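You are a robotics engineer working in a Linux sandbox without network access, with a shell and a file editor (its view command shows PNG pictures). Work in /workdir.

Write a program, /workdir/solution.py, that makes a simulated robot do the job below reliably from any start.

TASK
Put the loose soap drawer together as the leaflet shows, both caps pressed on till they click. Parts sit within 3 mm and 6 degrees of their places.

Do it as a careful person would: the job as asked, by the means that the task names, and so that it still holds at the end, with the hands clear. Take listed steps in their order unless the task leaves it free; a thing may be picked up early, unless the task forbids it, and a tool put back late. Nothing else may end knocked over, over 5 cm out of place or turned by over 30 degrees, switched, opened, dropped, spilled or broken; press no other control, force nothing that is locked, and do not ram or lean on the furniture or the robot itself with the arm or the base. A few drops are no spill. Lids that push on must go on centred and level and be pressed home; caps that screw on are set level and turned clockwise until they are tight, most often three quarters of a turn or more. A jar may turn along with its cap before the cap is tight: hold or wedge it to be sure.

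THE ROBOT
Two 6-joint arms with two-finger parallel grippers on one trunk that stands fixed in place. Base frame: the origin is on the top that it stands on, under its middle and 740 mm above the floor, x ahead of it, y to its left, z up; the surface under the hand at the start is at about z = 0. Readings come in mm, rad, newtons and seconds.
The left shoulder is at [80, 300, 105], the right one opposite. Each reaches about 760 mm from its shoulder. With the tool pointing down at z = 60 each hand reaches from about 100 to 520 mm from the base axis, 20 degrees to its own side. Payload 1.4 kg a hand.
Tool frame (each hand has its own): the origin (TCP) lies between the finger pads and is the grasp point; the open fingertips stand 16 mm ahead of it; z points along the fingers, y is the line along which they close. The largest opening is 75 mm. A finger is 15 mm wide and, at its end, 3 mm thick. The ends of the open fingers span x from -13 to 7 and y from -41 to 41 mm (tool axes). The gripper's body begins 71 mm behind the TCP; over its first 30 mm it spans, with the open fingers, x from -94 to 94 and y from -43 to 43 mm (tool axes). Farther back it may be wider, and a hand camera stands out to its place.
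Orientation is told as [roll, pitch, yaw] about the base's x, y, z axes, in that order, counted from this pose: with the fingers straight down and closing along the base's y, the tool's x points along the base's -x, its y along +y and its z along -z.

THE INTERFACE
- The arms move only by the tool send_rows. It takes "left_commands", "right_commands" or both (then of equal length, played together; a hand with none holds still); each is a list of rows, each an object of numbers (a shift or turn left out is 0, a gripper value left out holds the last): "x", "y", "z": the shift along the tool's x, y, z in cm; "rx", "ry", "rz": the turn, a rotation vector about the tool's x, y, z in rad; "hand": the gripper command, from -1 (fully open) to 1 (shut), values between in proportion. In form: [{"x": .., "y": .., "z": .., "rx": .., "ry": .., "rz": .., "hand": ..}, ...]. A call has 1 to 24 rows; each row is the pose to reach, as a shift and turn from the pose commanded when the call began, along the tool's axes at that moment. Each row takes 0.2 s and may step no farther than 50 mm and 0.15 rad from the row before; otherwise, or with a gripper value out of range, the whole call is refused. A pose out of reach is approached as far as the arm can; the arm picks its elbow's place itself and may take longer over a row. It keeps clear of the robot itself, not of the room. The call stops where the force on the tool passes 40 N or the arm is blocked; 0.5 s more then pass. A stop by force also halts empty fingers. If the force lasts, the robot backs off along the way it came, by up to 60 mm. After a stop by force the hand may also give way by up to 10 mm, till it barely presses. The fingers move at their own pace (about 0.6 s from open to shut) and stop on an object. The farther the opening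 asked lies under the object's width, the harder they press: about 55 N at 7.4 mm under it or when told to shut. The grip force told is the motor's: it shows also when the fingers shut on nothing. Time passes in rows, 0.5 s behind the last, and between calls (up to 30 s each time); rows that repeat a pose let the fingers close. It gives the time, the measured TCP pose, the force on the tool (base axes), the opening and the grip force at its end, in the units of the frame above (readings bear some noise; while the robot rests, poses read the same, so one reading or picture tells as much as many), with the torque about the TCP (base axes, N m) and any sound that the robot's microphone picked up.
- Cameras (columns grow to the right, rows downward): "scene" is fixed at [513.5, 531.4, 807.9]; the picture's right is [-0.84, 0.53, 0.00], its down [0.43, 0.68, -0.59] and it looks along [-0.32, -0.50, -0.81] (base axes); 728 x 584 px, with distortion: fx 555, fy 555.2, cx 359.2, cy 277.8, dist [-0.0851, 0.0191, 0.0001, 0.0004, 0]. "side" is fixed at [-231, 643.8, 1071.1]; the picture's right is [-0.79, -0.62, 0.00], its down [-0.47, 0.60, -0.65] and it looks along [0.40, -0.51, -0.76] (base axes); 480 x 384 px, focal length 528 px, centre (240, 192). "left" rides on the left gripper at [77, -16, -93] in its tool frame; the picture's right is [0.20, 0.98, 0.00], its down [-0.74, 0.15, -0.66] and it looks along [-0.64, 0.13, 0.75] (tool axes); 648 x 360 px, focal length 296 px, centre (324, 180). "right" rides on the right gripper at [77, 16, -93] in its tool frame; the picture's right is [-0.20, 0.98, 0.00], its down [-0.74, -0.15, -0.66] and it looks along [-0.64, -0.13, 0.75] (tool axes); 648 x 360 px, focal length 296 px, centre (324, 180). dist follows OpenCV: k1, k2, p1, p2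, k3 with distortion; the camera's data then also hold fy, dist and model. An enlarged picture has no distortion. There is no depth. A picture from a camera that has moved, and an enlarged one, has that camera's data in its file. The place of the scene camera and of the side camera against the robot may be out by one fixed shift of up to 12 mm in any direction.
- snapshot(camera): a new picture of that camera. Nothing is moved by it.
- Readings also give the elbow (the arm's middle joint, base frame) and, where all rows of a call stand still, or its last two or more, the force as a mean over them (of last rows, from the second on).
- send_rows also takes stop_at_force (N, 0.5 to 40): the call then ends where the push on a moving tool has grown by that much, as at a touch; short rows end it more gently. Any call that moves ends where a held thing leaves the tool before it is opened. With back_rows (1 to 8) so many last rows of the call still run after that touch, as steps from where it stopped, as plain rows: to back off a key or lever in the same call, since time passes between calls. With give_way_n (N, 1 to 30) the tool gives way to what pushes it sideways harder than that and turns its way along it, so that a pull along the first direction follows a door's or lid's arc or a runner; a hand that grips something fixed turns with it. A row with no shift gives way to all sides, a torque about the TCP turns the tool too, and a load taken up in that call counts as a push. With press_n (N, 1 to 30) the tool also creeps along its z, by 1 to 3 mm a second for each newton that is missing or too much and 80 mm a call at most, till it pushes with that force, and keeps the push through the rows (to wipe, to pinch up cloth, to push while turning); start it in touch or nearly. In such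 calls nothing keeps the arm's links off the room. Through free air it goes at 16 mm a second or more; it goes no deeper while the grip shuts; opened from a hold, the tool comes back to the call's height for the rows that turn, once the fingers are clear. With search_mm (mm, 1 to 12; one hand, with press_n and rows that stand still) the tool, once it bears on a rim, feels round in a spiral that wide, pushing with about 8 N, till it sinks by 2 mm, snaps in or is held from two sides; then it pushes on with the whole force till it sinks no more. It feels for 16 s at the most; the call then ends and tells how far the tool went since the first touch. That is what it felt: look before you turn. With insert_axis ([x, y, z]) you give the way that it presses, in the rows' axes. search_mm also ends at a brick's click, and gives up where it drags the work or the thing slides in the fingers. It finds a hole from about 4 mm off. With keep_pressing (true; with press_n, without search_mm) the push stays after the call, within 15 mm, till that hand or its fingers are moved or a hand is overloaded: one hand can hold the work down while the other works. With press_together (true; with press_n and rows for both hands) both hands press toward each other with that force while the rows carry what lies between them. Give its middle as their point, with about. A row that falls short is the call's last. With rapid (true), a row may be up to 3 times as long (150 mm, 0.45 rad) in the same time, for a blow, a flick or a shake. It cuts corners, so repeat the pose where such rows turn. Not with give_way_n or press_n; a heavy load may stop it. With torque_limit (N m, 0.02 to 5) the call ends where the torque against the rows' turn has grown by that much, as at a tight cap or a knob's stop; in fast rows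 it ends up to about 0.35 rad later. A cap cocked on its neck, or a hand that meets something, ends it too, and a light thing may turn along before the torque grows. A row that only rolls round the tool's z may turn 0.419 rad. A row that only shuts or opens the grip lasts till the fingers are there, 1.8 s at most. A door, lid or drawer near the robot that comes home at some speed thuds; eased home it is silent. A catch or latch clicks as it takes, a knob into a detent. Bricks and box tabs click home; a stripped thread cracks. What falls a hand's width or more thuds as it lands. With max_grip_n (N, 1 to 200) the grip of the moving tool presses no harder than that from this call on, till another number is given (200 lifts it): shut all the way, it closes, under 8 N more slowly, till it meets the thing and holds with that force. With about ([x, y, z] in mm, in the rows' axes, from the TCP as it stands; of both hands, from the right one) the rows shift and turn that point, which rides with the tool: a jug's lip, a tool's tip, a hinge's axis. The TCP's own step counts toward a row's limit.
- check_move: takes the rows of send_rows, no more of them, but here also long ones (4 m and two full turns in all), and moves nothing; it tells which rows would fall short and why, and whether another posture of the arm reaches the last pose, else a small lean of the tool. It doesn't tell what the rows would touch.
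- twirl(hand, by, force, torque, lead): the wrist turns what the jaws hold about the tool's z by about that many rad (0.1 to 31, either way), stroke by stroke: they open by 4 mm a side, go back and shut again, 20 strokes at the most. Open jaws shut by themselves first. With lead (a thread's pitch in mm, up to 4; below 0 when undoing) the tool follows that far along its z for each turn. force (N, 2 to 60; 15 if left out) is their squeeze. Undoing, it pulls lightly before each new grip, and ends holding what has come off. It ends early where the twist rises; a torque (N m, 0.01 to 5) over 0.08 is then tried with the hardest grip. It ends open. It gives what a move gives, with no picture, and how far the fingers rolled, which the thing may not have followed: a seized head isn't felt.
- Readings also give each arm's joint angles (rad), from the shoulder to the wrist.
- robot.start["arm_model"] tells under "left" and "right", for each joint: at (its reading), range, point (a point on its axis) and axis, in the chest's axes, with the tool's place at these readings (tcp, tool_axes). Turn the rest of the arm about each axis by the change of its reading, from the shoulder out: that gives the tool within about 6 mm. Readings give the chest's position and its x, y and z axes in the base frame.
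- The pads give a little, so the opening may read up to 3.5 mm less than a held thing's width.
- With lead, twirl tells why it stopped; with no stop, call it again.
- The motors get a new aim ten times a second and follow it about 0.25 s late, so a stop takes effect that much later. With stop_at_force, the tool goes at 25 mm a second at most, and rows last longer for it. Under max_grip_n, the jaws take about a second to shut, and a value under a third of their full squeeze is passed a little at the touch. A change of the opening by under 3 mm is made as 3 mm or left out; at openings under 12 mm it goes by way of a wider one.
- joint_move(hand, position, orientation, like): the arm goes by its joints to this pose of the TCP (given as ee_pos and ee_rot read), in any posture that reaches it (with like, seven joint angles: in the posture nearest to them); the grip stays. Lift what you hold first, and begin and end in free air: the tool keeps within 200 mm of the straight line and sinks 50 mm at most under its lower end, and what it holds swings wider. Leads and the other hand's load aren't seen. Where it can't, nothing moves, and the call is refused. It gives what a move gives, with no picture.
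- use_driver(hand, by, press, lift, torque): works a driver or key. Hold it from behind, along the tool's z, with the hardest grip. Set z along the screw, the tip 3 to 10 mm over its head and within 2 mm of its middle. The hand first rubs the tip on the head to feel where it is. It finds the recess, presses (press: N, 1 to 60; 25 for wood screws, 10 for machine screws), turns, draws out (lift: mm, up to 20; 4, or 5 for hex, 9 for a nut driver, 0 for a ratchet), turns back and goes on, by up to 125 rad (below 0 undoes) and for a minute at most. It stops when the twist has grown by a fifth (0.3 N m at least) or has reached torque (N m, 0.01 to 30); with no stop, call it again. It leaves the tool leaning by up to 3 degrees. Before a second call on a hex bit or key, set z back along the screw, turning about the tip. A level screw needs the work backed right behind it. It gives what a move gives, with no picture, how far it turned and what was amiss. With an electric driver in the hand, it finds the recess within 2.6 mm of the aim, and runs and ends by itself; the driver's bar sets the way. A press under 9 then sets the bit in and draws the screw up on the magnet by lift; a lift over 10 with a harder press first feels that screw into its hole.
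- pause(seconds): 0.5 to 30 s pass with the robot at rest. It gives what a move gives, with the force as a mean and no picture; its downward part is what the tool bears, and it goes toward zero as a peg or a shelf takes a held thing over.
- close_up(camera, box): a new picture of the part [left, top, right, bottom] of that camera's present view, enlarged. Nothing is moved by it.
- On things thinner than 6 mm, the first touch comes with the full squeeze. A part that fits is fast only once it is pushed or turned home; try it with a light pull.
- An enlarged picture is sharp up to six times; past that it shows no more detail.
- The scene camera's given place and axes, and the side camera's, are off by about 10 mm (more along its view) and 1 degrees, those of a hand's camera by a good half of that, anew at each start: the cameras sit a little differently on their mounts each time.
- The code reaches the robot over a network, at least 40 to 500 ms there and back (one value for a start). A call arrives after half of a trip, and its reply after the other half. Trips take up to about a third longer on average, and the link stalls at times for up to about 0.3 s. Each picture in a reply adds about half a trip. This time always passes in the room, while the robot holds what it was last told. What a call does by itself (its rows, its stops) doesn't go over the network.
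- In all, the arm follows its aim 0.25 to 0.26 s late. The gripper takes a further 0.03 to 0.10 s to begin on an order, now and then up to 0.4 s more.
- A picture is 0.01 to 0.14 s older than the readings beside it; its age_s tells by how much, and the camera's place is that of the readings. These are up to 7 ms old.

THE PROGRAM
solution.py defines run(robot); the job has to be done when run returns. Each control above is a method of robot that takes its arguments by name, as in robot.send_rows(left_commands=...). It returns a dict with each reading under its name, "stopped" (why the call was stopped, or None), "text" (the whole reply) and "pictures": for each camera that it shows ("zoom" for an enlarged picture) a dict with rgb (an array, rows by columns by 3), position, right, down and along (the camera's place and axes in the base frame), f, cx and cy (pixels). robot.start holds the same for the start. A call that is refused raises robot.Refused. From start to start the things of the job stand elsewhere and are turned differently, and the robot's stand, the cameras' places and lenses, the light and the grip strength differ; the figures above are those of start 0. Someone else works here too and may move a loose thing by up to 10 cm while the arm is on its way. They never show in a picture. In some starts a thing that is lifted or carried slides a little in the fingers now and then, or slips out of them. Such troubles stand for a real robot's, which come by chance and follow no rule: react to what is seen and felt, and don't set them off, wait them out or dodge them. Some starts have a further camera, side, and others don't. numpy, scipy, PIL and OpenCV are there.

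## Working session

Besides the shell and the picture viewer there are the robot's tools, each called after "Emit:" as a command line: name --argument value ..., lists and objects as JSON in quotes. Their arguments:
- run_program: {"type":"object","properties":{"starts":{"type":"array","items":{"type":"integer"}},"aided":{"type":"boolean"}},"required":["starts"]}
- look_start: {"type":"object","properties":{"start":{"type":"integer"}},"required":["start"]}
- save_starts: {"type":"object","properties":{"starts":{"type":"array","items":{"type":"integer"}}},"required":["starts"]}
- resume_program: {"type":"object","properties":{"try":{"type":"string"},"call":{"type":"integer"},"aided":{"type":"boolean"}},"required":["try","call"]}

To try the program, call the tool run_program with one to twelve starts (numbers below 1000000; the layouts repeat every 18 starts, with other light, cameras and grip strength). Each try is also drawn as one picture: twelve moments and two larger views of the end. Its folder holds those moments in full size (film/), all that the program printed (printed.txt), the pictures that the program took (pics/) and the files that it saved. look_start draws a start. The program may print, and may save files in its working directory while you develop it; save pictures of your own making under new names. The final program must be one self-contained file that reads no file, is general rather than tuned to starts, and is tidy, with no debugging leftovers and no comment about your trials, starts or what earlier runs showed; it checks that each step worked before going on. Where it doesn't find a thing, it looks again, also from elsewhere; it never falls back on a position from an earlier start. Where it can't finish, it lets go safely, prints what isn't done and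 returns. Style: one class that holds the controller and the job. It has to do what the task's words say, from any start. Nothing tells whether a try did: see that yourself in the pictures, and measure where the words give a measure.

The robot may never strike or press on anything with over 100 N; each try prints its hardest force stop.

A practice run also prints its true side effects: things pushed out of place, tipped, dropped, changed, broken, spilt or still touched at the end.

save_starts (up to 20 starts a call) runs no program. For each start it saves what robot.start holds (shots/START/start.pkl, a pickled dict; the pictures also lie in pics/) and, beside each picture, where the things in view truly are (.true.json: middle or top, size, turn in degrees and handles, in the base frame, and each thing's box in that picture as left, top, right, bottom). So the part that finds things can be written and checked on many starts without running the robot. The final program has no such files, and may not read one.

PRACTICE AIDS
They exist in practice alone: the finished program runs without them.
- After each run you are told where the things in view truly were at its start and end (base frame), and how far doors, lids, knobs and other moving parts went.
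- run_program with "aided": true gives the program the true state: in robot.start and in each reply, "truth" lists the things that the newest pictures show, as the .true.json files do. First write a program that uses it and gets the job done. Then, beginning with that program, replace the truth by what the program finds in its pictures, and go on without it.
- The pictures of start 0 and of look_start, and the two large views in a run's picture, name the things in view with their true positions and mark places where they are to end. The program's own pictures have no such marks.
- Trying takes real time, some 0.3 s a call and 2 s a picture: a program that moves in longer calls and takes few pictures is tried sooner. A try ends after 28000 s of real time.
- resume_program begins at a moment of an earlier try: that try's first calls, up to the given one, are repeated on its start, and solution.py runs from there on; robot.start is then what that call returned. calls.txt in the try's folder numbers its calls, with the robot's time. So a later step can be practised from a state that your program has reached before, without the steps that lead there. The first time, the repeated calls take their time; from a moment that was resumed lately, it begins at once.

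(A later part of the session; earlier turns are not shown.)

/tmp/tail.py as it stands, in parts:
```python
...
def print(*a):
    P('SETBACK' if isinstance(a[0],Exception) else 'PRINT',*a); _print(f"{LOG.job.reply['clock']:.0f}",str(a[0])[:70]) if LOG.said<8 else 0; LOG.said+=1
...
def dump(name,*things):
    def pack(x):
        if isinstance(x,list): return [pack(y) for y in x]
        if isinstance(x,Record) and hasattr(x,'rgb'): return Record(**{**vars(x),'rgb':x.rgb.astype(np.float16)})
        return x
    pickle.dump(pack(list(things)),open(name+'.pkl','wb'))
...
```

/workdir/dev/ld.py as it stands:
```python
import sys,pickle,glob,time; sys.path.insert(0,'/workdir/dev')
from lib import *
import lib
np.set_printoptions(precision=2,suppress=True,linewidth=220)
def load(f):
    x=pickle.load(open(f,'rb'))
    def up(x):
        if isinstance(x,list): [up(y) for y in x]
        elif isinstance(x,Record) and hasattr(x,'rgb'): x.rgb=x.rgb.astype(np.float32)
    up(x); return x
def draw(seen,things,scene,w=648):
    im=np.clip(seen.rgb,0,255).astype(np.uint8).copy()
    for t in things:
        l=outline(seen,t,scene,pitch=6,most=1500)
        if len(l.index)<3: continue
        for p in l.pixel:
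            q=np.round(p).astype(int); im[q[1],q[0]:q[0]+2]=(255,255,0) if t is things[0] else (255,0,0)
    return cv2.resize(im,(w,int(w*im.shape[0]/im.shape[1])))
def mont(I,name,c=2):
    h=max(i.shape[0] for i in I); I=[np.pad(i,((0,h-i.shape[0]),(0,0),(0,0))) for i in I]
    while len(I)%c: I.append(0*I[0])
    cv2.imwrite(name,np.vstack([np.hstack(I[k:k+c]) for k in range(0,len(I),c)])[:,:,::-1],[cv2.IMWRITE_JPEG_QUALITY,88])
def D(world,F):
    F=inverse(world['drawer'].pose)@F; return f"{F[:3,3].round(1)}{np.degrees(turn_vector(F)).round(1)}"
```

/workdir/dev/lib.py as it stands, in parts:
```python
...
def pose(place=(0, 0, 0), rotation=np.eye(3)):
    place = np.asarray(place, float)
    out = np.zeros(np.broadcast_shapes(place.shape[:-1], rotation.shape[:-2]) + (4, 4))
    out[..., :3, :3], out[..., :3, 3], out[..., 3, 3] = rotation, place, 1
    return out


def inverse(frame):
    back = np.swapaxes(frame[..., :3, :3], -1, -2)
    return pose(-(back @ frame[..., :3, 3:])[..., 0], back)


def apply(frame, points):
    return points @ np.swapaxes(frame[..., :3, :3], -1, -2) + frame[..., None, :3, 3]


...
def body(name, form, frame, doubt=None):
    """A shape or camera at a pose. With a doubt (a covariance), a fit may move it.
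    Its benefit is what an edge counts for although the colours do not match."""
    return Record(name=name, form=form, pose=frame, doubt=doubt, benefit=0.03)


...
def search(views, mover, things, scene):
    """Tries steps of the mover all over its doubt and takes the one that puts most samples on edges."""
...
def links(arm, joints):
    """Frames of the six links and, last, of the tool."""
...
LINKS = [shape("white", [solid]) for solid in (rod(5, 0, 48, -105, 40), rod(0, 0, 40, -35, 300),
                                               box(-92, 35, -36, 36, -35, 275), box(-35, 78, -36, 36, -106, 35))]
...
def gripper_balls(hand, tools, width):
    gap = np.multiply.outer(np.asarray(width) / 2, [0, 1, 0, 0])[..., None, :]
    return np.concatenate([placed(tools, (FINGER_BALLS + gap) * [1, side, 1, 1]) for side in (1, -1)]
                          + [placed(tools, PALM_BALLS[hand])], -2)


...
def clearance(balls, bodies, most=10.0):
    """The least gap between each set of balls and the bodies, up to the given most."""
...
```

Emit:
run_program --starts '[3,4,8,10]'

```text
start 3: the program ran to its end; ended at 139 s after 450 calls; force stops 0; side effects: none; picture: runs/019_start3/film.png
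truly, at the start (base frame, mm): long divider middle [332.0, 204.0, 40.0], turned -89.0 degrees; short divider middle [390.0, 310.0, 40.0], turned -89.0 degrees; liquid gate middle [310.0, 308.0, 40.0], turned -89.0 degrees; softener cup middle [309.0, -97.0, 39.0], turned -89.0 degrees; prewash sieve middle [292.0, -284.0, 35.0], turned -100.0 degrees; level float middle [143.0, 254.0, 11.0], turned -157.0 degrees; drawer front panel middle [444.0, -159.0, 47.0], turned -89.0 degrees; siphon cap middle [360.0, -161.0, 33.0], turned -89.0 degrees; release catch middle [260.0, -206.0, 22.0], turned 57.0 degrees; soap drawer middle [346.0, 59.0, 42.0], turned -89.0 degrees; soap drawer parts board middle [336.0, 59.0, 12.0], turned -89.0 degrees; soap drawer leaflet middle [599.0, 90.0, 133.0], turned -92.0 degrees; small yellow t-shirt middle [260.0, 544.0, 30.0], its own corners (two of the hem, then the upper outer ends) [[207.0, 527.0, 1.0], [218.0, 590.0, 1.0], [240.0, 639.0, 1.0], [305.0, 528.0, 1.0]], the middle of its top edge [247.0, 595.0, 33.0], 21% lying open
truly, at the end (base frame, mm): long divider middle [332.0, 204.0, 40.0], turned -89.0 degrees; short divider middle [390.0, 310.0, 40.0], turned -89.0 degrees; liquid gate middle [310.0, 308.0, 40.0], turned -89.0 degrees; softener cup middle [309.0, -97.0, 39.0], turned -89.0 degrees; prewash sieve middle [292.0, -284.0, 35.0], turned -100.0 degrees; level float middle [143.0, 254.0, 11.0], turned -157.0 degrees; drawer front panel middle [444.0, -159.0, 47.0], turned -89.0 degrees; siphon cap middle [360.0, -161.0, 33.0], turned -89.0 degrees; release catch middle [260.0, -206.0, 22.0], turned 57.0 degrees; soap drawer middle [346.0, 59.0, 42.0], turned -89.0 degrees; soap drawer parts board middle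 [336.0, 59.0, 12.0], turned -89.0 degrees; soap drawer leaflet middle [599.0, 90.0, 133.0], turned -92.0 degrees; small yellow t-shirt middle [260.0, 544.0, 30.0], its own corners (two of the hem, then the upper outer ends) [[207.0, 527.0, 1.0], [218.0, 590.0, 1.0], [240.0, 639.0, 1.0], [305.0, 528.0, 1.0]], the middle of its top edge [247.0, 595.0, 33.0], 21% lying open

start 4: the program ran to its end; ended at 53 s after 450 calls; force stops 0; side effects: none; picture: runs/019_start4/film.png
truly, at the start (base frame, mm): long divider middle [295.0, 140.0, 40.0], turned -83.0 degrees; short divider middle [341.0, 252.0, 40.0], turned -83.0 degrees; liquid gate middle [261.0, 242.0, 40.0], turned -83.0 degrees; softener cup middle [268.0, -182.0, 39.0], turned 6.0 degrees; prewash sieve middle [309.0, -318.0, 38.0], turned 1.0 degrees; level float middle [116.0, 173.0, 11.0], turned 62.0 degrees; drawer front panel middle [445.0, -208.0, 47.0], turned -83.0 degrees; siphon cap middle [362.0, -219.0, 33.0], turned -83.0 degrees; release catch middle [395.0, -274.0, 22.0], turned 53.0 degrees; small yellow t-shirt middle [186.0, 471.0, 30.0], its own corners (two of the hem, then the upper outer ends) [[135.0, 448.0, 1.0], [139.0, 512.0, 1.0], [156.0, 563.0, 1.0], [233.0, 459.0, 1.0]], the middle of its top edge [168.0, 520.0, 33.0], 21% lying open; soap drawer middle [324.0, -2.0, 42.0], turned -83.0 degrees; soap drawer parts board middle [314.0, -3.0, 12.0], turned -83.0 degrees; soap drawer leaflet middle [585.0, -21.0, 133.0], turned -84.0 degrees
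truly, at the end (base frame, mm): long divider middle [295.0, 140.0, 40.0], turned -83.0 degrees; short divider middle [341.0, 252.0, 40.0], turned -83.0 degrees; liquid gate middle [261.0, 242.0, 40.0], turned -83.0 degrees; softener cup middle [268.0, -182.0, 39.0], turned 6.0 degrees; prewash sieve middle [309.0, -318.0, 38.0], turned 1.0 degrees; level float middle [116.0, 173.0, 11.0], turned 62.0 degrees; drawer front panel middle [445.0, -208.0, 47.0], turned -83.0 degrees; siphon cap middle [362.0, -219.0, 33.0], turned -83.0 degrees; release catch middle [395.0, -274.0, 22.0], turned 53.0 degrees; small yellow t-shirt middle [186.0, 471.0, 30.0], its own corners (two of the hem, then the upper outer ends) [[135.0, 448.0, 1.0], [139.0, 512.0, 1.0], [156.0, 563.0, 1.0], [233.0, 459.0, 1.0]], the middle of its top edge [168.0, 520.0, 33.0], 21% lying open; soap drawer middle [324.0, -2.0, 42.0], turned -83.0 degrees; soap drawer parts board middle [314.0, -3.0, 12.0], turned -83.0 degrees; soap drawer leaflet middle [585.0, -21.0, 133.0], turned -84.0 degrees

start 8: the program ran to its end; ended at 32 s after 450 calls; force stops 0; side effects: none; picture: runs/019_start8/film.png
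truly, at the start (base frame, mm): long divider middle [409.0, 176.0, 40.0], turned -104.0 degrees; short divider middle [493.0, 263.0, 40.0], turned -104.0 degrees; liquid gate middle [415.0, 282.0, 40.0], turned -104.0 degrees; softener cup middle [320.0, -138.0, 39.0], turned -155.0 degrees; prewash sieve middle [225.0, -255.0, 38.0], turned 121.0 degrees; level float middle [281.0, 322.0, 11.0], turned 56.0 degrees; drawer front panel middle [419.0, -204.0, 47.0], turned -104.0 degrees; siphon cap middle [417.0, 135.0, 22.0], turned -22.0 degrees; release catch middle [286.0, -273.0, 22.0], turned -115.0 degrees; small yellow t-shirt middle [430.0, 523.0, 30.0], its own corners (two of the hem, then the upper outer ends) [[374.0, 520.0, 1.0], [401.0, 578.0, 1.0], [436.0, 620.0, 1.0], [469.0, 495.0, 1.0]], the middle of its top edge [431.0, 575.0, 33.0], 21% lying open; soap drawer middle [383.0, 33.0, 42.0], turned -104.0 degrees; soap drawer parts board middle [373.0, 35.0, 12.0], turned -104.0 degrees; soap drawer leaflet middle [642.0, -13.0, 133.0], turned -106.0 degrees
truly, at the end (base frame, mm): long divider middle [409.0, 176.0, 40.0], turned -104.0 degrees; short divider middle [493.0, 263.0, 40.0], turned -104.0 degrees; liquid gate middle [415.0, 282.0, 40.0], turned -104.0 degrees; softener cup middle [320.0, -138.0, 39.0], turned -155.0 degrees; prewash sieve middle [225.0, -255.0, 38.0], turned 121.0 degrees; level float middle [281.0, 322.0, 11.0], turned 56.0 degrees; drawer front panel middle [419.0, -204.0, 47.0], turned -104.0 degrees; siphon cap middle [417.0, 135.0, 22.0], turned -22.0 degrees; release catch middle [286.0, -273.0, 22.0], turned -115.0 degrees; small yellow t-shirt middle [430.0, 523.0, 30.0], its own corners (two of the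 hem, then the upper outer ends) [[374.0, 520.0, 1.0], [401.0, 578.0, 1.0], [436.0, 620.0, 1.0], [469.0, 495.0, 1.0]], the middle of its top edge [431.0, 575.0, 33.0], 21% lying open; soap drawer middle [383.0, 33.0, 42.0], turned -104.0 degrees; soap drawer parts board middle [373.0, 35.0, 12.0], turned -104.0 degrees; soap drawer leaflet middle [642.0, -13.0, 133.0], turned -106.0 degrees

start 10: the program ran to its end; ended at 36 s after 450 calls; force stops 0; side effects: none; picture: runs/019_start10/film.png
truly, at the start (base frame, mm): long divider middle [352.0, 152.0, 40.0], turned -91.0 degrees; short divider middle [413.0, 256.0, 40.0], turned -91.0 degrees; liquid gate middle [333.0, 257.0, 40.0], turned -91.0 degrees; softener cup middle [354.0, -166.0, 39.0], turned -14.0 degrees; prewash sieve middle [285.0, -267.0, 38.0], turned -91.0 degrees; level float middle [201.0, 294.0, 11.0], turned 120.0 degrees; drawer front panel middle [449.0, -215.0, 47.0], turned -91.0 degrees; siphon cap middle [262.0, -208.0, 22.0], turned -20.0 degrees; release catch middle [499.0, -275.0, 9.0], turned 91.0 degrees; small yellow t-shirt middle [293.0, 495.0, 30.0], its own corners (two of the hem, then the upper outer ends) [[238.0, 479.0, 1.0], [252.0, 542.0, 1.0], [276.0, 591.0, 1.0], [337.0, 476.0, 1.0]], the middle of its top edge [282.0, 546.0, 33.0], 21% lying open; soap drawer middle [359.0, 7.0, 42.0], turned -91.0 degrees; soap drawer parts board middle [349.0, 7.0, 12.0], turned -91.0 degrees; soap drawer leaflet middle [622.0, -8.0, 133.0], turned -90.0 degrees; shower head body middle [573.0, 288.0, -169.0], turned -91.0 degrees; shower head parts board middle [579.0, 288.0, -198.0], turned -91.0 degrees; spray plate middle [621.0, 132.0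, -194.0], turned -91.0 degrees
truly, at the end (base frame, mm): long divider middle [352.0, 152.0, 40.0], turned -91.0 degrees; short divider middle [413.0, 256.0, 40.0], turned -91.0 degrees; liquid gate middle [333.0, 257.0, 40.0], turned -91.0 degrees; softener cup middle [354.0, -166.0, 39.0], turned -14.0 degrees; prewash sieve middle [285.0, -267.0, 38.0], turned -91.0 degrees; level float middle [201.0, 294.0, 11.0], turned 120.0 degrees; drawer front panel middle [449.0, -215.0, 47.0], turned -91.0 degrees; siphon cap middle [262.0, -208.0, 22.0], turned -20.0 degrees; release catch middle [499.0, -275.0, 9.0], turned 91.0 degrees; small yellow t-shirt middle [293.0, 495.0, 30.0], its own corners (two of the hem, then the upper outer ends) [[238.0, 479.0, 1.0], [252.0, 542.0, 1.0], [276.0, 591.0, 1.0], [337.0, 476.0, 1.0]], the middle of its top edge [282.0, 546.0, 33.0], 21% lying open; soap drawer middle [359.0, 7.0, 42.0], turned -91.0 degrees; soap drawer parts board middle [349.0, 7.0, 12.0], turned -91.0 degrees; soap drawer leaflet middle [622.0, -8.0, 133.0], turned -90.0 degrees; shower head body middle [573.0, 288.0, -169.0], turned -91.0 degrees; shower head parts board middle [579.0, 288.0, -198.0], turned -91.0 degrees; spray plate middle [621.0, 132.0, -194.0], turned -91.0 degrees
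```

```bash
cd /workdir/dev; cat > self1.py <<'E'
from ld import *
from scipy.optimize import minimize
import collections,re
data=[x for f in glob.glob('../runs/019_start*/probe.pkl') for x in pickle.load(open(f,'rb'))]
print(collections.Counter(re.sub(r'[0-9.]+|left|right','',t)[:150] for _,_,t in data))
data=[d for d in data if 'every row' in d[2] or "robot's body" in d[2]]
side=np.array([1 if h=='right' else -1 for h,_,_ in data]); J=np.array([j for _,j,_ in data]); bad=np.array(["robot's body" in t for _,_,t in data])
short=np.array([float(re.search(r'short by ([0-9.]+)',t).group(1)) if b else 0 for (_,_,t),b in zip(data,bad)])
arm=Record(hand='left',base=pose([0,0,105]),offsets=np.zeros(6),soft=False)
F=links(arm,J); T=F[:,-1]
C=[]
for k in (0,1):
    c=np.array([clearance(gripper_balls('right' if s>0 else 'left',inverse(f[k])@f[-1],75),[body('l',LINKS[k],pose())],200) for s,f in zip(side,F)]); C.append(c)
C=np.array(C)
for lo in range(-35,45,5):
    m=(C.min(0)>=lo)&(C.min(0)<lo+5); a=m&(C.argmin(0)==0); b=m&(C.argmin(0)==1)
    print(lo,a.sum(),bad[a].mean().round(2),b.sum(),bad[b].mean().round(2))
pickle.dump((side,J,bad,short,F),open('self.pkl','wb'))
E
python3 self1.py
```

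```text
Counter({'every row is in reach': 838, " hand would fall short: row  (row : the arm would meet the robot's body; short by  mm and  rad; no clear posture reaches the last pose from here; it d": 509, " hand would fall short: row  (row : the arm would meet the robot's body; short by  mm and  rad; no clear posture reaches the last pose from here)": 332, ' hand would fall short: row  (row : joint  at its end ( is at the shoulder); short by  mm and  rad; another posture of the arm reaches the last pose)': 48, " hand would fall short: row  (row : the arm would meet the robot's body; short by  mm and  rad; another posture of the arm reaches the last pose)": 36, ' hand would fall short: row  (row : joint  at its end ( is at the shoulder); short by  mm and  rad; no clear posture reaches the last pose from here; ': 18, ' hand would fall short: row  (row : joint  at its end ( is at the shoulder); short by  mm and  rad; no clear posture reaches the last pose from here)': 18, " hand would fall short: row  (row : the arm can't take that pose from this posture; short by  mm and  rad; another posture of the arm reaches the last": 1})
-35 65 1.0 48 1.0
-30 70 1.0 69 1.0
-25 66 1.0 70 0.99
-20 62 0.97 70 0.9
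-15 67 0.88 77 0.81
-10 39 0.74 80 0.7
-5 49 0.45 79 0.48
0 64 0.17 90 0.29
5 62 0.26 85 0.13
10 54 0.15 96 0.1
15 24 0.17 43 0.05
20 13 0.0 34 0.24
25 25 0.08 37 0.0
30 15 0.07 48 0.02
35 23 0.0 32 0.0
40 28 0.04 31 0.0
```

```bash
cd /workdir/dev; cat > self2.py <<'E'
from ld import *
from scipy.optimize import minimize
side,J,bad,short,F=pickle.load(open('self.pkl','rb'))
T=F[:,-1]
# drop mast cases
tip=apply(T,np.array([[0,0,0.],[84,0,-105],[-90,0,-70]])); 
keep=(np.linalg.norm(tip[:,:,:2]+np.c_[80+0*side,-300*side][:,None],axis=2).min(1)>130)
side,J,bad,short,F,T=[x[keep] for x in (side,J,bad,short,F,T)]; print(len(J))
R=[inverse(F[:,k])@T for k in (0,1)]
b0=np.array([[84,17,-105,27],[0,38,0,10],[0,-38,0,10],[-85,35,-75,15],[-85,-35,-75,15],[0,40,-70,15],[0,-40,-70,15]],float)
c0=np.array([[5,0,-100,5,0,20,45],[0,0,0,0,0,264,35],[20,-30,0,20,30,0,35]],float); own=[0,1,0]
def dist(p):
    b=p[:b0.size].reshape(b0.shape); c=p[b0.size:].reshape(c0.shape); out=[]
    pts=b[None,:,:3]*np.c_[1+0*side,side,1+0*side][:,None]
    for k,cc in zip(own,c):
        q=np.einsum('nij,nbj->nbi',R[k][:,:3,:3],pts)+R[k][:,None,:3,3]
        a,d=cc[:3],cc[3:6]-cc[:3]; t=np.clip((q-a)@d/(d@d),0,1)
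        out.append(np.linalg.norm(q-a-t[...,None]*d,axis=2)-cc[6]-b[:,3])
    return np.concatenate(out,1)
p0=np.r_[b0.ravel(),c0.ravel()]
def loss(p,s):
    d=dist(p); m=-2*np.log(np.exp(-d/2).sum(1)); z=m*np.where(bad,-1,1)/s
    return -np.log(0.01+0.99/(1+np.exp(-np.clip(z,-40,40)))).sum()+((p-p0)**2).sum()/800
p=p0
for s in (5,2.5): p=minimize(loss,p,args=(s,),method='L-BFGS-B',options=dict(maxiter=120,maxfun=100000)).x
print(p[:b0.size].reshape(b0.shape).round(),p[b0.size:].reshape(c0.shape).round())
d=dist(p); m=d.min(1); print(np.bincount(d.argmin(1)[bad],minlength=21).reshape(3,7))
for lo in range(-20,40,4):
    a=(m>=lo)&(m<lo+4); print(lo,a.sum(),bad[a].sum())
for i in np.flatnonzero(bad&(m>6)): print(side[i],J[i],short[i],m[i].round(),T[i,:3,3])
E
time python3 self2.py
```

```text
1690
[[  82.   20. -108.   11.]
 [ -11.   13.   18.   12.]
 [  -2.  -47.  -29.   11.]
 [ -78.   29.  -64.   24.]
 [ -79.  -42.  -59.   16.]
 [ -15.   37.  -62.   21.]
 [ -16.  -32.  -68.   25.]] [[  16.   -8. -102.   21.    3.    2.   53.]
 [ -17.   -3.   13.  -33.    8.  262.   63.]
 [  37.  -70.    4.   14.   62.  -10.   11.]]
[[150  30  61  77  71  91  87]
 [196   0   7   1   6  11  23]
 [  7   0   3   0   3  16  22]]
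-20 80 80
-16 86 84
-12 91 87
-8 107 93
-4 98 63
0 120 38
4 98 17
8 81 8
12 98 8
16 76 6
20 69 5
24 62 1
28 48 3
32 49 3
36 46 4
-1 [ 0.95 -0.33  2.44  1.15  0.28  0.92] 27.0 10.0 [ 58.59 103.26  41.05]
1 [0.91 0.45 2.16 1.36 0.35 0.91] 32.0 36.0 [ 50.76 105.3   18.94]
1 [-0.8  -0.87  2.79  0.57  0.24  0.8 ] 7.0 20.0 [ 139.8  -131.67   36.23]
-1 [-1.02 -0.47  2.69  0.86 -0.57  1.  ] 104.0 20.0 [ -40.03 -164.32   43.8 ]
1 [-1.18 -0.78  2.87  0.7  -0.98  1.1 ] 203.0 17.0 [-108.36 -157.77   91.24]
1 [-0.85 -1.19  2.88  0.38  0.33  0.74] 7.0 36.0 [ 164.25 -150.36   89.08]
-1 [ 1.07  0.55  2.11  1.5   0.26 -0.06] 24.0 17.0 [  9.12 111.76  54.45]
-1 [-1.18 -0.93  2.86  0.62 -0.07 -1.8 ] 18.0 36.0 [ 105.77 -176.78   37.97]
-1 [ 1.18 -1.12  2.88  0.72  0.86 -1.14] 201.0 29.0 [-97.33 163.47 104.14]
1 [-1.1   0.27  2.47  1.   -0.72  0.37] 120.0 16.0 [ -61.89 -145.09   24.67]
-1 [ 0.78 -0.57  2.7   1.07  0.97  1.56] 46.0 6.0 [ -4.22 153.83  44.52]
1 [-1.1  -0.38  2.69  0.72 -1.02  0.69] 157.0 29.0 [ -81.92 -182.8    89.16]
1 [ 0.92 -1.01  2.31  1.37  0.25 -0.06] 57.0 8.0 [ 16.05  93.73 139.62]
1 [ 1.26 -0.59  2.9   0.67  0.59 -1.55] 163.0 7.0 [-84.46 157.95  18.56]
1 [-1.29 -0.86  2.65  0.56  0.44  0.58] 63.0 15.0 [ 106.91 -190.19   91.21]
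-1 [ 1.03 -0.5   2.67  0.54 -0.57 -0.71] 19.0 19.0 [158.04 133.21  26.55]
1 [-0.99 -0.16  2.71  0.99 -0.92  1.29] 63.0 6.0 [ -78.01 -168.51   70.88]
-1 [ 0.28 -0.58  2.76  1.01  0.94  1.93] 9.0 8.0 [ 81.8  137.03  28.07]
1 [ 0.78 -0.63  2.72  0.53 -0.32 -0.34] 14.0 11.0 [160.51 104.49  21.17]
-1 [ 1.03 -0.46  2.88  0.62  1.   -1.57] 86.0 29.0 [-76.64 189.17  70.37]
1 [ 1.05 -0.96  2.88  0.55  0.52  1.08] 36.0 37.0 [ 49.56 184.98  29.27]
-1 [-1.11  0.16  2.24  1.32 -0.36 -0.81] 49.0 32.0 [  24.71 -114.99   40.28]
1 [ 1.21 -0.    2.2   1.31  0.33 -0.11] 12.0 36.0 [ -8.77 143.48  75.03]
1 [ 0.86 -0.32  2.71  0.38  0.76 -0.08] 91.0 13.0 [ 25.95 210.23  22.9 ]
1 [ 0.3  -0.63  2.84  0.86  0.95 -1.05] 14.0 16.0 [ 33.89 175.12  77.83]
-1 [ 1.08 -0.81  2.76  0.72  0.51 -1.77] 10.0 35.0 [-20.51 211.95  80.27]
1 [-0.83 -0.57  2.83  0.87 -1.08  1.69] 44.0 15.0 [ -48.92 -193.99  103.13]
1 [-0.64  0.01  2.5   1.36  0.88  1.84] 19.0 6.0 [126.32  31.76  39.97]
-1 [1.2  0.12 2.16 1.46 0.26 0.13] 6.0 14.0 [  3.95 112.48  82.15]
1 [-0.97 -0.25  2.59  0.57 -0.71 -0.27] 13.0 11.0 [  19.39 -203.49   20.99]
-1 [ 0.76 -0.11  2.86  0.74  0.97 -1.43] 117.0 6.0 [-46.51 179.71  42.76]
1 [-1.18 -0.99  2.31  1.32 -0.31  0.42] 75.0 19.0 [ -27.47 -114.2   149.33]
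1 [-1.26  0.36  2.35  0.94 -0.83  0.18] 104.0 27.0 [ -77.49 -175.87   17.77]
-1 [ 1.24 -0.43  2.45  0.8   0.57 -0.29] 114.0 13.0 [-34.94 204.51  80.78]
1 [-1.14 -0.24  2.53  1.16 -0.7   0.96] 94.0 21.0 [ -79.02 -149.6    83.02]
-1 [0.45 0.23 2.38 1.34 0.76 1.97] 5.0 22.0 [ 59.96 124.48  16.46]
-1 [-0.96 -0.37  2.55  1.07 -0.61  0.62] 94.0 18.0 [ -35.94 -151.5    70.49]
1 [ 0.54 -0.31  2.64  0.71 -0.79 -0.65] 4.0 9.0 [172.87 -12.27  17.46]
-1 [-1.11 -0.71  2.67  0.99 -0.76 -1.28] 96.0 12.0 [ -17.58 -151.77   46.43]
-1 [ 0.99 -0.2   2.67  0.66  1.08 -0.58] 127.0 23.0 [-59.68 196.36  76.96]
-1 [ 1.28 -0.45  2.65  0.45 -0.65 -0.39] 15.0 10.0 [142.89 168.79  35.63]
-1 [-1.05 -0.29  2.52  1.   -0.89  0.01] 136.0 8.0 [ -54.7  -164.4    81.22]
1 [-0.76 -0.72  2.89  0.69 -0.99 -1.09] 55.0 20.0 [   5.33 -166.94   19.65]
-1 [ 1.29  0.35  2.17  1.45  0.67 -0.03] 56.0 16.0 [-67.08 146.29  83.21]
real	1m28.619s
user	1m52.734s
sys	0m0.092s
```

```bash
cd /workdir; nproc; grep -v "glance" runs/017_start10/log.txt | cut -c1-200 | sed -n '28,75p'
```

```text
2
 113.5#62   misfit long divider [0.3 0.3 0.1]
 113.5#62  SITS long divider [  0.3 -12.    4.2][-0.   0.   0.1]
 123.8#68   i7 liquid gate 0.89/218 lead 25
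 123.8#68  inspected liquid gate [-30.1 250.1   0.2][  0.1  -0.1 179.9] 0.89 25.0
 123.8#68   way liquid gate left insert 1.5 0.0
 123.8#68  take left liquid gate [-0. -3. 52.] [ 0.    0.34 -0.94] 4
 127.3#71   m8 le le  0.86/204 moved 0.5 [-30.  250.4   0.5][  -0.2    0.  -180. ] [0.92, 0.92]
 130.4#72   glide l [0.2 1.3 0.1] [ 0.1 -0.1 -0.2] F [0.9 0.8 0.6]  {'stop_at_force': 10} 
 130.4#73   m9 le  0.89/127 moved 0.2 [-30.1 250.6   0.6][  -0.1    0.  -180. ] [0.92]
 132.1#74   glide l [-0.6  0.4 -0.5] [ 0.   0.1 -0.1] F [ 1.1 -0.1 -0.4]   
 133.8#75   glide l [-0.9  0.3 -1.3] [ 0.   0.1 -0.2] F [-0.5  0.1 -0.1]  {'stop_at_force': 10} 
 135.2#76   glide l [-0.2 -0.4 -0.3] [-0.   0.1 -0.3] F [-0.5  0.   0.3]   
 136.6#77  got 3.1
 138.7#78  glide l [ 0.8 -0.5  1.9] [-0.  -0.3  0.1] F [ 0.2 -0.2 -1. ] [-30.8 251.   16.6][  -0.3    0.  -179.9] {'pace': 5, 'stop_at_force': 25} 
 138.7#78   way liquid gate left insert 0.9 0.0
 138.7#78  insert
 140.3#79   forget liquid gate
 140.3#79   travel left the liquid gate has slipped from the left hand [-0.61  0.6   0.98  1.37 -0.28 -0.97] [-0.34  0.19  1.53  1.29 -0.31 -1.26] ["left joints allow a turn about the tool's z of: [0.
 140.3#79  SETBACK the liquid gate has slipped from the left hand
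 140.3#79  get_clear
 151.3#84   i10 liquid gate 0.60/46 lead 9
 161.0#90   i11 liquid gate 0.82/288 lead 31
 161.0#90  inspected liquid gate [ -6.4 224.8   1.5][-108.9   -1.2 -141.4] 0.82 31.0
 161.0#90  SETBACK the liquid gate cannot be taken where it lies
 161.0#90  get_clear
 172.6#97   i12 liquid gate 0.80/323 lead 53
 172.6#97  inspected liquid gate [ -6.1 225.    1.7][-110.    -1.5 -141.2] 0.8 53.0
 172.6#97  SETBACK the liquid gate cannot be taken where it lies
 172.6#97  get_clear
 183.2#104   i13 liquid gate 0.75/331 lead 23
 183.2#104  inspected liquid gate [ -5.7 224.9   1.4][-109.7   -1.2 -141.4] 0.75 23.0
 183.2#104  SETBACK the liquid gate cannot be taken where it lies
 183.2#104  get_clear
 193.7#111   i14 liquid gate 0.81/299 lead 55
 193.7#111  inspected liquid gate [ -6.  225.    1.7][-109.9   -1.5 -141.2] 0.81 55.0
 193.7#111  SETBACK the liquid gate cannot be taken where it lies
 193.7#111  get_clear
 205.2#118   i15 liquid gate 0.80/306 lead 30
 205.2#118  inspected liquid gate [ -6.2 224.9   1.8][-109.6   -1.4 -141.2] 0.8 30.0
 205.2#118  SETBACK the liquid gate cannot be taken where it lies
 205.2#118  get_clear
 214.6#124   i16 liquid gate 0.78/309 lead 39
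 214.6#124  inspected liquid gate [ -6.2 224.8   1.2][-108.6   -1.1 -141.9] 0.78 39.0
 214.6#124  SETBACK the liquid gate cannot be taken where it lies
 214.6#124  get_clear
 225.5#131   i17 liquid gate 0.77/332 lead 6
 230.0#134   i18 liquid gate 0.70/466 lead 27
 230.0#134  inspected liquid gate [ -6.3 225.    2.1][-110.    -1.3 -140.9] 0.7 27.0
```

View /workdir/runs/017_start10/m18.jpg

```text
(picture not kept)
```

```bash
cd /workdir; cat dev/pl0.py dev/fin.py dev/core.py dev/tail_f.py; ls runs | tail -50 | tr '\n' ' '; du -sh runs; df -h . | tail -1
```

```text
from core import *
import json
t0=time.time(); PARTS=kit_parts(); print(time.time()-t0,[(p.name,len(p.grips),len(p.balls)) for p in PARTS])
ARMS=[Record(hand=h,base=pose([60,s*300,105]),offsets=np.zeros(6)) for h,s in (('left',1),('right',-1))]
NAMES={'drawer front panel':'front panel','soap drawer leaflet':'leaflet'}
def layout(s):
    T={}
    import glob
    for f in glob.glob(f'/workdir/shots/{s}/pics/*.true.json'):
        for t in json.load(open(f))['things']: T[NAMES.get(t['name'],t['name'])]=t
    t=T['soap drawer']; D=pose([*t['centre'][:2],12],turn(EZ*np.radians(t['yaw']+90)))
    B={n:body(n,SHAPES[n],D) for n in ('drawer','board','clips')}
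    for n in ('table','mast'): B[n]=body(n,SHAPES[n],pose())
    for n,t in T.items():
        if n in SHAPES:
            S=SHAPES[n]; R=turn(EZ*np.radians(t['yaw']+90))@turn(EX*np.radians(t['tilt'])); B[n]=body(n,S,pose(np.array(t['centre'])-R@S.middle,R)); B[n].tilt=t['tilt']
    return B
if __name__=='__main__':
  for s in map(int,sys.argv[1:]):
    B=layout(s); print('start',s,B['drawer'].pose[:2,3])
    for p in PARTS:
        if p.name not in B: print('  missing',p.name); continue
        t0=time.time(); obs=[b for n,b in B.items() if n!=p.name]; seat=B['drawer'].pose@p.seat
        pk=[pick_costs(a,p,B[p.name].pose,obs).min(1) for a in ARMS]; pt=[put_costs(a,p,p.grips,p.widths,seat,obs) for a in ARMS]
        d=[(k+t[0].min(1)) for k,t in zip(pk,pt)]; msg=''
        if min(x.min() for x in d)>6:
            for i in (0,1):
                best=(np.inf,); put=pt[1-i][0].min(1)+p.costs
                for g in np.argsort(pk[i])[:40]:
                    if pk[i][g]+put.min()>=best[0]-.5: break
                    c=pk[i][g]+partner_costs(p,ARMS[i],p.grips[g],p.widths[g],ARMS[1-i],put)
                    if c.min()<best[0]:
                        gb,sb=np.unravel_index(c.argmin(),c.shape); best=(c.min(),inverse(p.grips[g])@p.symmetry[sb]@p.grips[gb])
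                msg+=f' hand{i}:{best[0]:.1f}'
                if len(best)>1: m=meeting(ARMS[i],ARMS[1-i],best[1],obs); msg+=' none' if m is None else f' {m[:3,3].round()}'
        print(f'  {p.name[:9]:9} t{B[p.name].tilt:3} pick',*[f'{k.min():.1f}' for k in pk],'put',*[f'{t[0].min():.1f}/{t[1].ravel()[t[0].argmin()]:.0f}' for t in pt],'direct',*[f'{x.min():.1f}' for x in d],msg,f'{time.time()-t0:.1f}s')
        B[p.name].pose=seat
from cal0 import *
from scipy.optimize import least_squares
# level: z_front, front x, inner y, outer y, z_back, back x, inner y back
P=np.array([[16,7,0,2,16,-5,0],[-11,7,0,7,-11,-32.5,0],[-40,7,1.5,19,-36,-60,1.5]],float)
def verts(P,side): return np.array([[(l[1],side*l[2],l[0]),(l[1],side*l[3],l[0]),(l[5],side*l[6],l[4])] for l in P]).reshape(-1,3)
E=[(0,2),(2,5),(5,8),(1,4),(4,7),(0,1)]
res=pickle.load(open('cal.pkl','rb'))
KM={(4,'right'):[-3.7,1.25,-9.8,-.6,.15,.19],(4,'left'):[4.88,-3.92,4.32,-.18,.05,-.31],(9,'right'):[-4.1,-1.24,3.21,.03,-.34,.54],(9,'left'):[.18,-1.22,.24,-1.13,-.17,-.46],(10,'right'):[-4.25,-2.7,2.71,-.1,.3,-.04],(10,'left'):[.76,-6.32,4.47,.04,.6,.39]}
keys=list(KM); X=np.array([KM[k] for k in keys]); X0=X.copy(); P0=P.copy()
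W={k:[v for v in res[k[0]][1] if v.h==k[1] and v.r[k[1]+'_width']>30][:12] for k in keys}
M0={k:np.mean([inverse(v.T)@v.C0 for v in W[k]],0) for k in keys}
ts=[np.linspace(.08,.92,n) for n in (5,10,10,14,20,1)]; ts[-1]=np.array([.5])
def pix(P,x,k,w):
    C=M0[k]@pose(x[:3],turn(np.radians(x[3:]))); out=[];nr=[]
    for sd in (1,-1):
        Vv=verts(P,sd)+[0,sd*w/2,0]; q=apply(inverse(C),np.vstack([Vv[a]+t[:,None]*(Vv[b]-Vv[a]) for (a,b),t in zip(E,ts)]+[Vv])); q=q[:,:2]/q[:,2:]*296.2+[323.5,179.5]
        out.append(q[:-9]); q=q[-9:]; cen=q[[0,1,2,3,4,5]].mean(0)
        for (a,b),t in zip(E,ts):
            n=unit(q[b]-q[a])[::-1]*[1,-1]; n*=np.sign(n@((q[a]+q[b])/2-q[[3,4,5]].mean(0))); nr.append(np.tile(n,(len(t),1)))
    return np.vstack(out),np.vstack(nr)
for reach in (9,6,4,3,3):
    obs=[]
    for i,k in enumerate(keys):
        for v in W[k]:
            w=v.r[k[1]+'_width']; px,n=pix(P,X[i],k,w); st=np.arange(-reach,reach+.01,.25); g=v.rgb.astype(np.float32).mean(2)
            pr=cv2.remap(g,(px[:,None]+st[:,None]*n[:,None]).astype(np.float32),None,cv2.INTER_CUBIC); d=pr[:,4:]-pr[:,:-4]; j=d.argmax(1); ok=(d.max(1)>10)&(px[:,1]<315)
            obs.append((i,k,w,px+st[j+2][:,None]*n,n,ok))
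    def f(z):
        Pz=z[:21].reshape(3,7); Xz=z[21:].reshape(-1,6)
        r=np.concatenate([((pix(Pz,Xz[i],k,w)[0]-t)*n).sum(1)[ok] for i,k,w,t,n,ok in obs[::1]]); f.r=r
        return np.r_[np.sign(r)*np.sqrt(np.log1p(r**2/.25))*.3,((Pz-P0)/[[.3,.3,.3,1,.3,1,.3],[3,1,1,3,3,3,1],[.1,2,2,3,.1,3,2]]).ravel(),((Xz-X0)/[1,1,2,.2,.2,.2]).ravel()]
    z=least_squares(f,np.r_[P.ravel(),X.ravel()],max_nfev=5).x; f(z); P=z[:21].reshape(3,7); X=z[21:].reshape(-1,6); print(np.median(np.abs(f.r)))
print(P); print(X-X0)
import sys,pickle,time
for _f in ('a_geom','b_shapes','c_vision','d_arm','e_search','f_plan'):
    try: exec(compile(open(f'/workdir/src/{_f}.py').read(),_f,'exec'))
    except FileNotFoundError: pass
np.set_printoptions(precision=2,suppress=True,linewidth=160)
def draw(seen,things,scene,scale=1,pitch=5):
    im=cv2.resize(np.clip(seen.rgb,0,255).astype(np.uint8),None,fx=scale,fy=scale,interpolation=cv2.INTER_LINEAR)
    for t in things:
        l=outline(seen,t,scene,pitch=pitch,most=2000)
        for p,fr in zip(l.pixel,l.free):
            q=np.round((p+0.5)*scale-0.5).astype(int); im[q[1],q[0]]=(255,255,0) if fr else (255,0,0); im[q[1],min(q[0]+1,im.shape[1]-1)]=(255,255,0) if fr else (255,0,0)
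    return im
def hit_plane(seen,px,frame,axis,val):
    o=apply(inverse(frame),seen.camera.pose[None,:3,3])[0]; r=pixel_rays(seen,np.array(px,float).reshape(-1,2))@frame[:3,:3]
    return o+r*((val-o[axis])/r[:,axis])[:,None]
def run(robot):
    job=begin(robot); rng=np.random.default_rng(1); log=[]
    for arm,sd in zip(job.arms,(1,-1)):
        N=arm.nominal; S=Record(C=job.read_tool(arm.hand),q=arm.joints.copy())
        def go(qs,tag):
            T=tool_at(N,np.array(qs)); mv=inverse(S.C)@T
            rows=[dict(zip(("x","y","z","rx","ry","rz"),np.r_[m[:3,3]/10,turn_vector(m)].tolist())) for m in mv]
            q0=arm.joints
            job.note(robot.send_rows(**{arm.hand+'_commands':rows})); S.C=T[-1]; S.q=np.array(qs[-1])
            log.append((arm.hand,tag,q0,S.q,arm.joints,job.reply['stopped']))
            if np.abs(S.q-arm.joints).max()>0.05: P(S.q,arm.joints,job.reply['text'])
        for n in range(12):
            while True:
                T=pose(rng.uniform([230,0,125],[470,330,150])*[1,sd,1],turn(np.r_[rng.normal(size=2)*0.35,0])@turn(rng.uniform(-1.8,1.8)*EZ)@DOWN); q=joints_for(N,T)
                if leeway(q)>0.1 and slant(T)<2.5 and arm_balls(N and arm,q,75)[:,2].min()>95: break
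            go(np.linspace(S.q,q,24)[1:],-1)
            for k in range(10):
                s=rng.choice([-1,1],6); want=arm.joints+s*rng.uniform(0.002,0.008,6)
                go([want+s*FRICTION]*4,n)
        go(np.linspace(S.q,PARKED,24)[1:],-1)
    pickle.dump(log,open('data.pkl','wb'))
007_start1 007_start10 007_start11 007_start12 007_start13 007_start14 007_start17 007_start4 007_start7 007_start9 008_start10 008_start4 008_start9 009_start13 009_start36 009_start37 009_start38 009_start41 009_start42 009_start43 009_start44 009_start48 009_start50 009_start51 009_start53 010_start3 010_start4 011_start3 011_start4 012_start3 013_start3 013_start31 013_start4 013_start9 014_start4 015_start10 015_start3 015_start4 015_start8 016_start3 016_start4 017_start10 017_start3 017_start4 017_start8 018_start3 019_start10 019_start3 019_start4 019_start8 2.3G	runs
/dev/vda        252G  4.3G   77G   6% /
```

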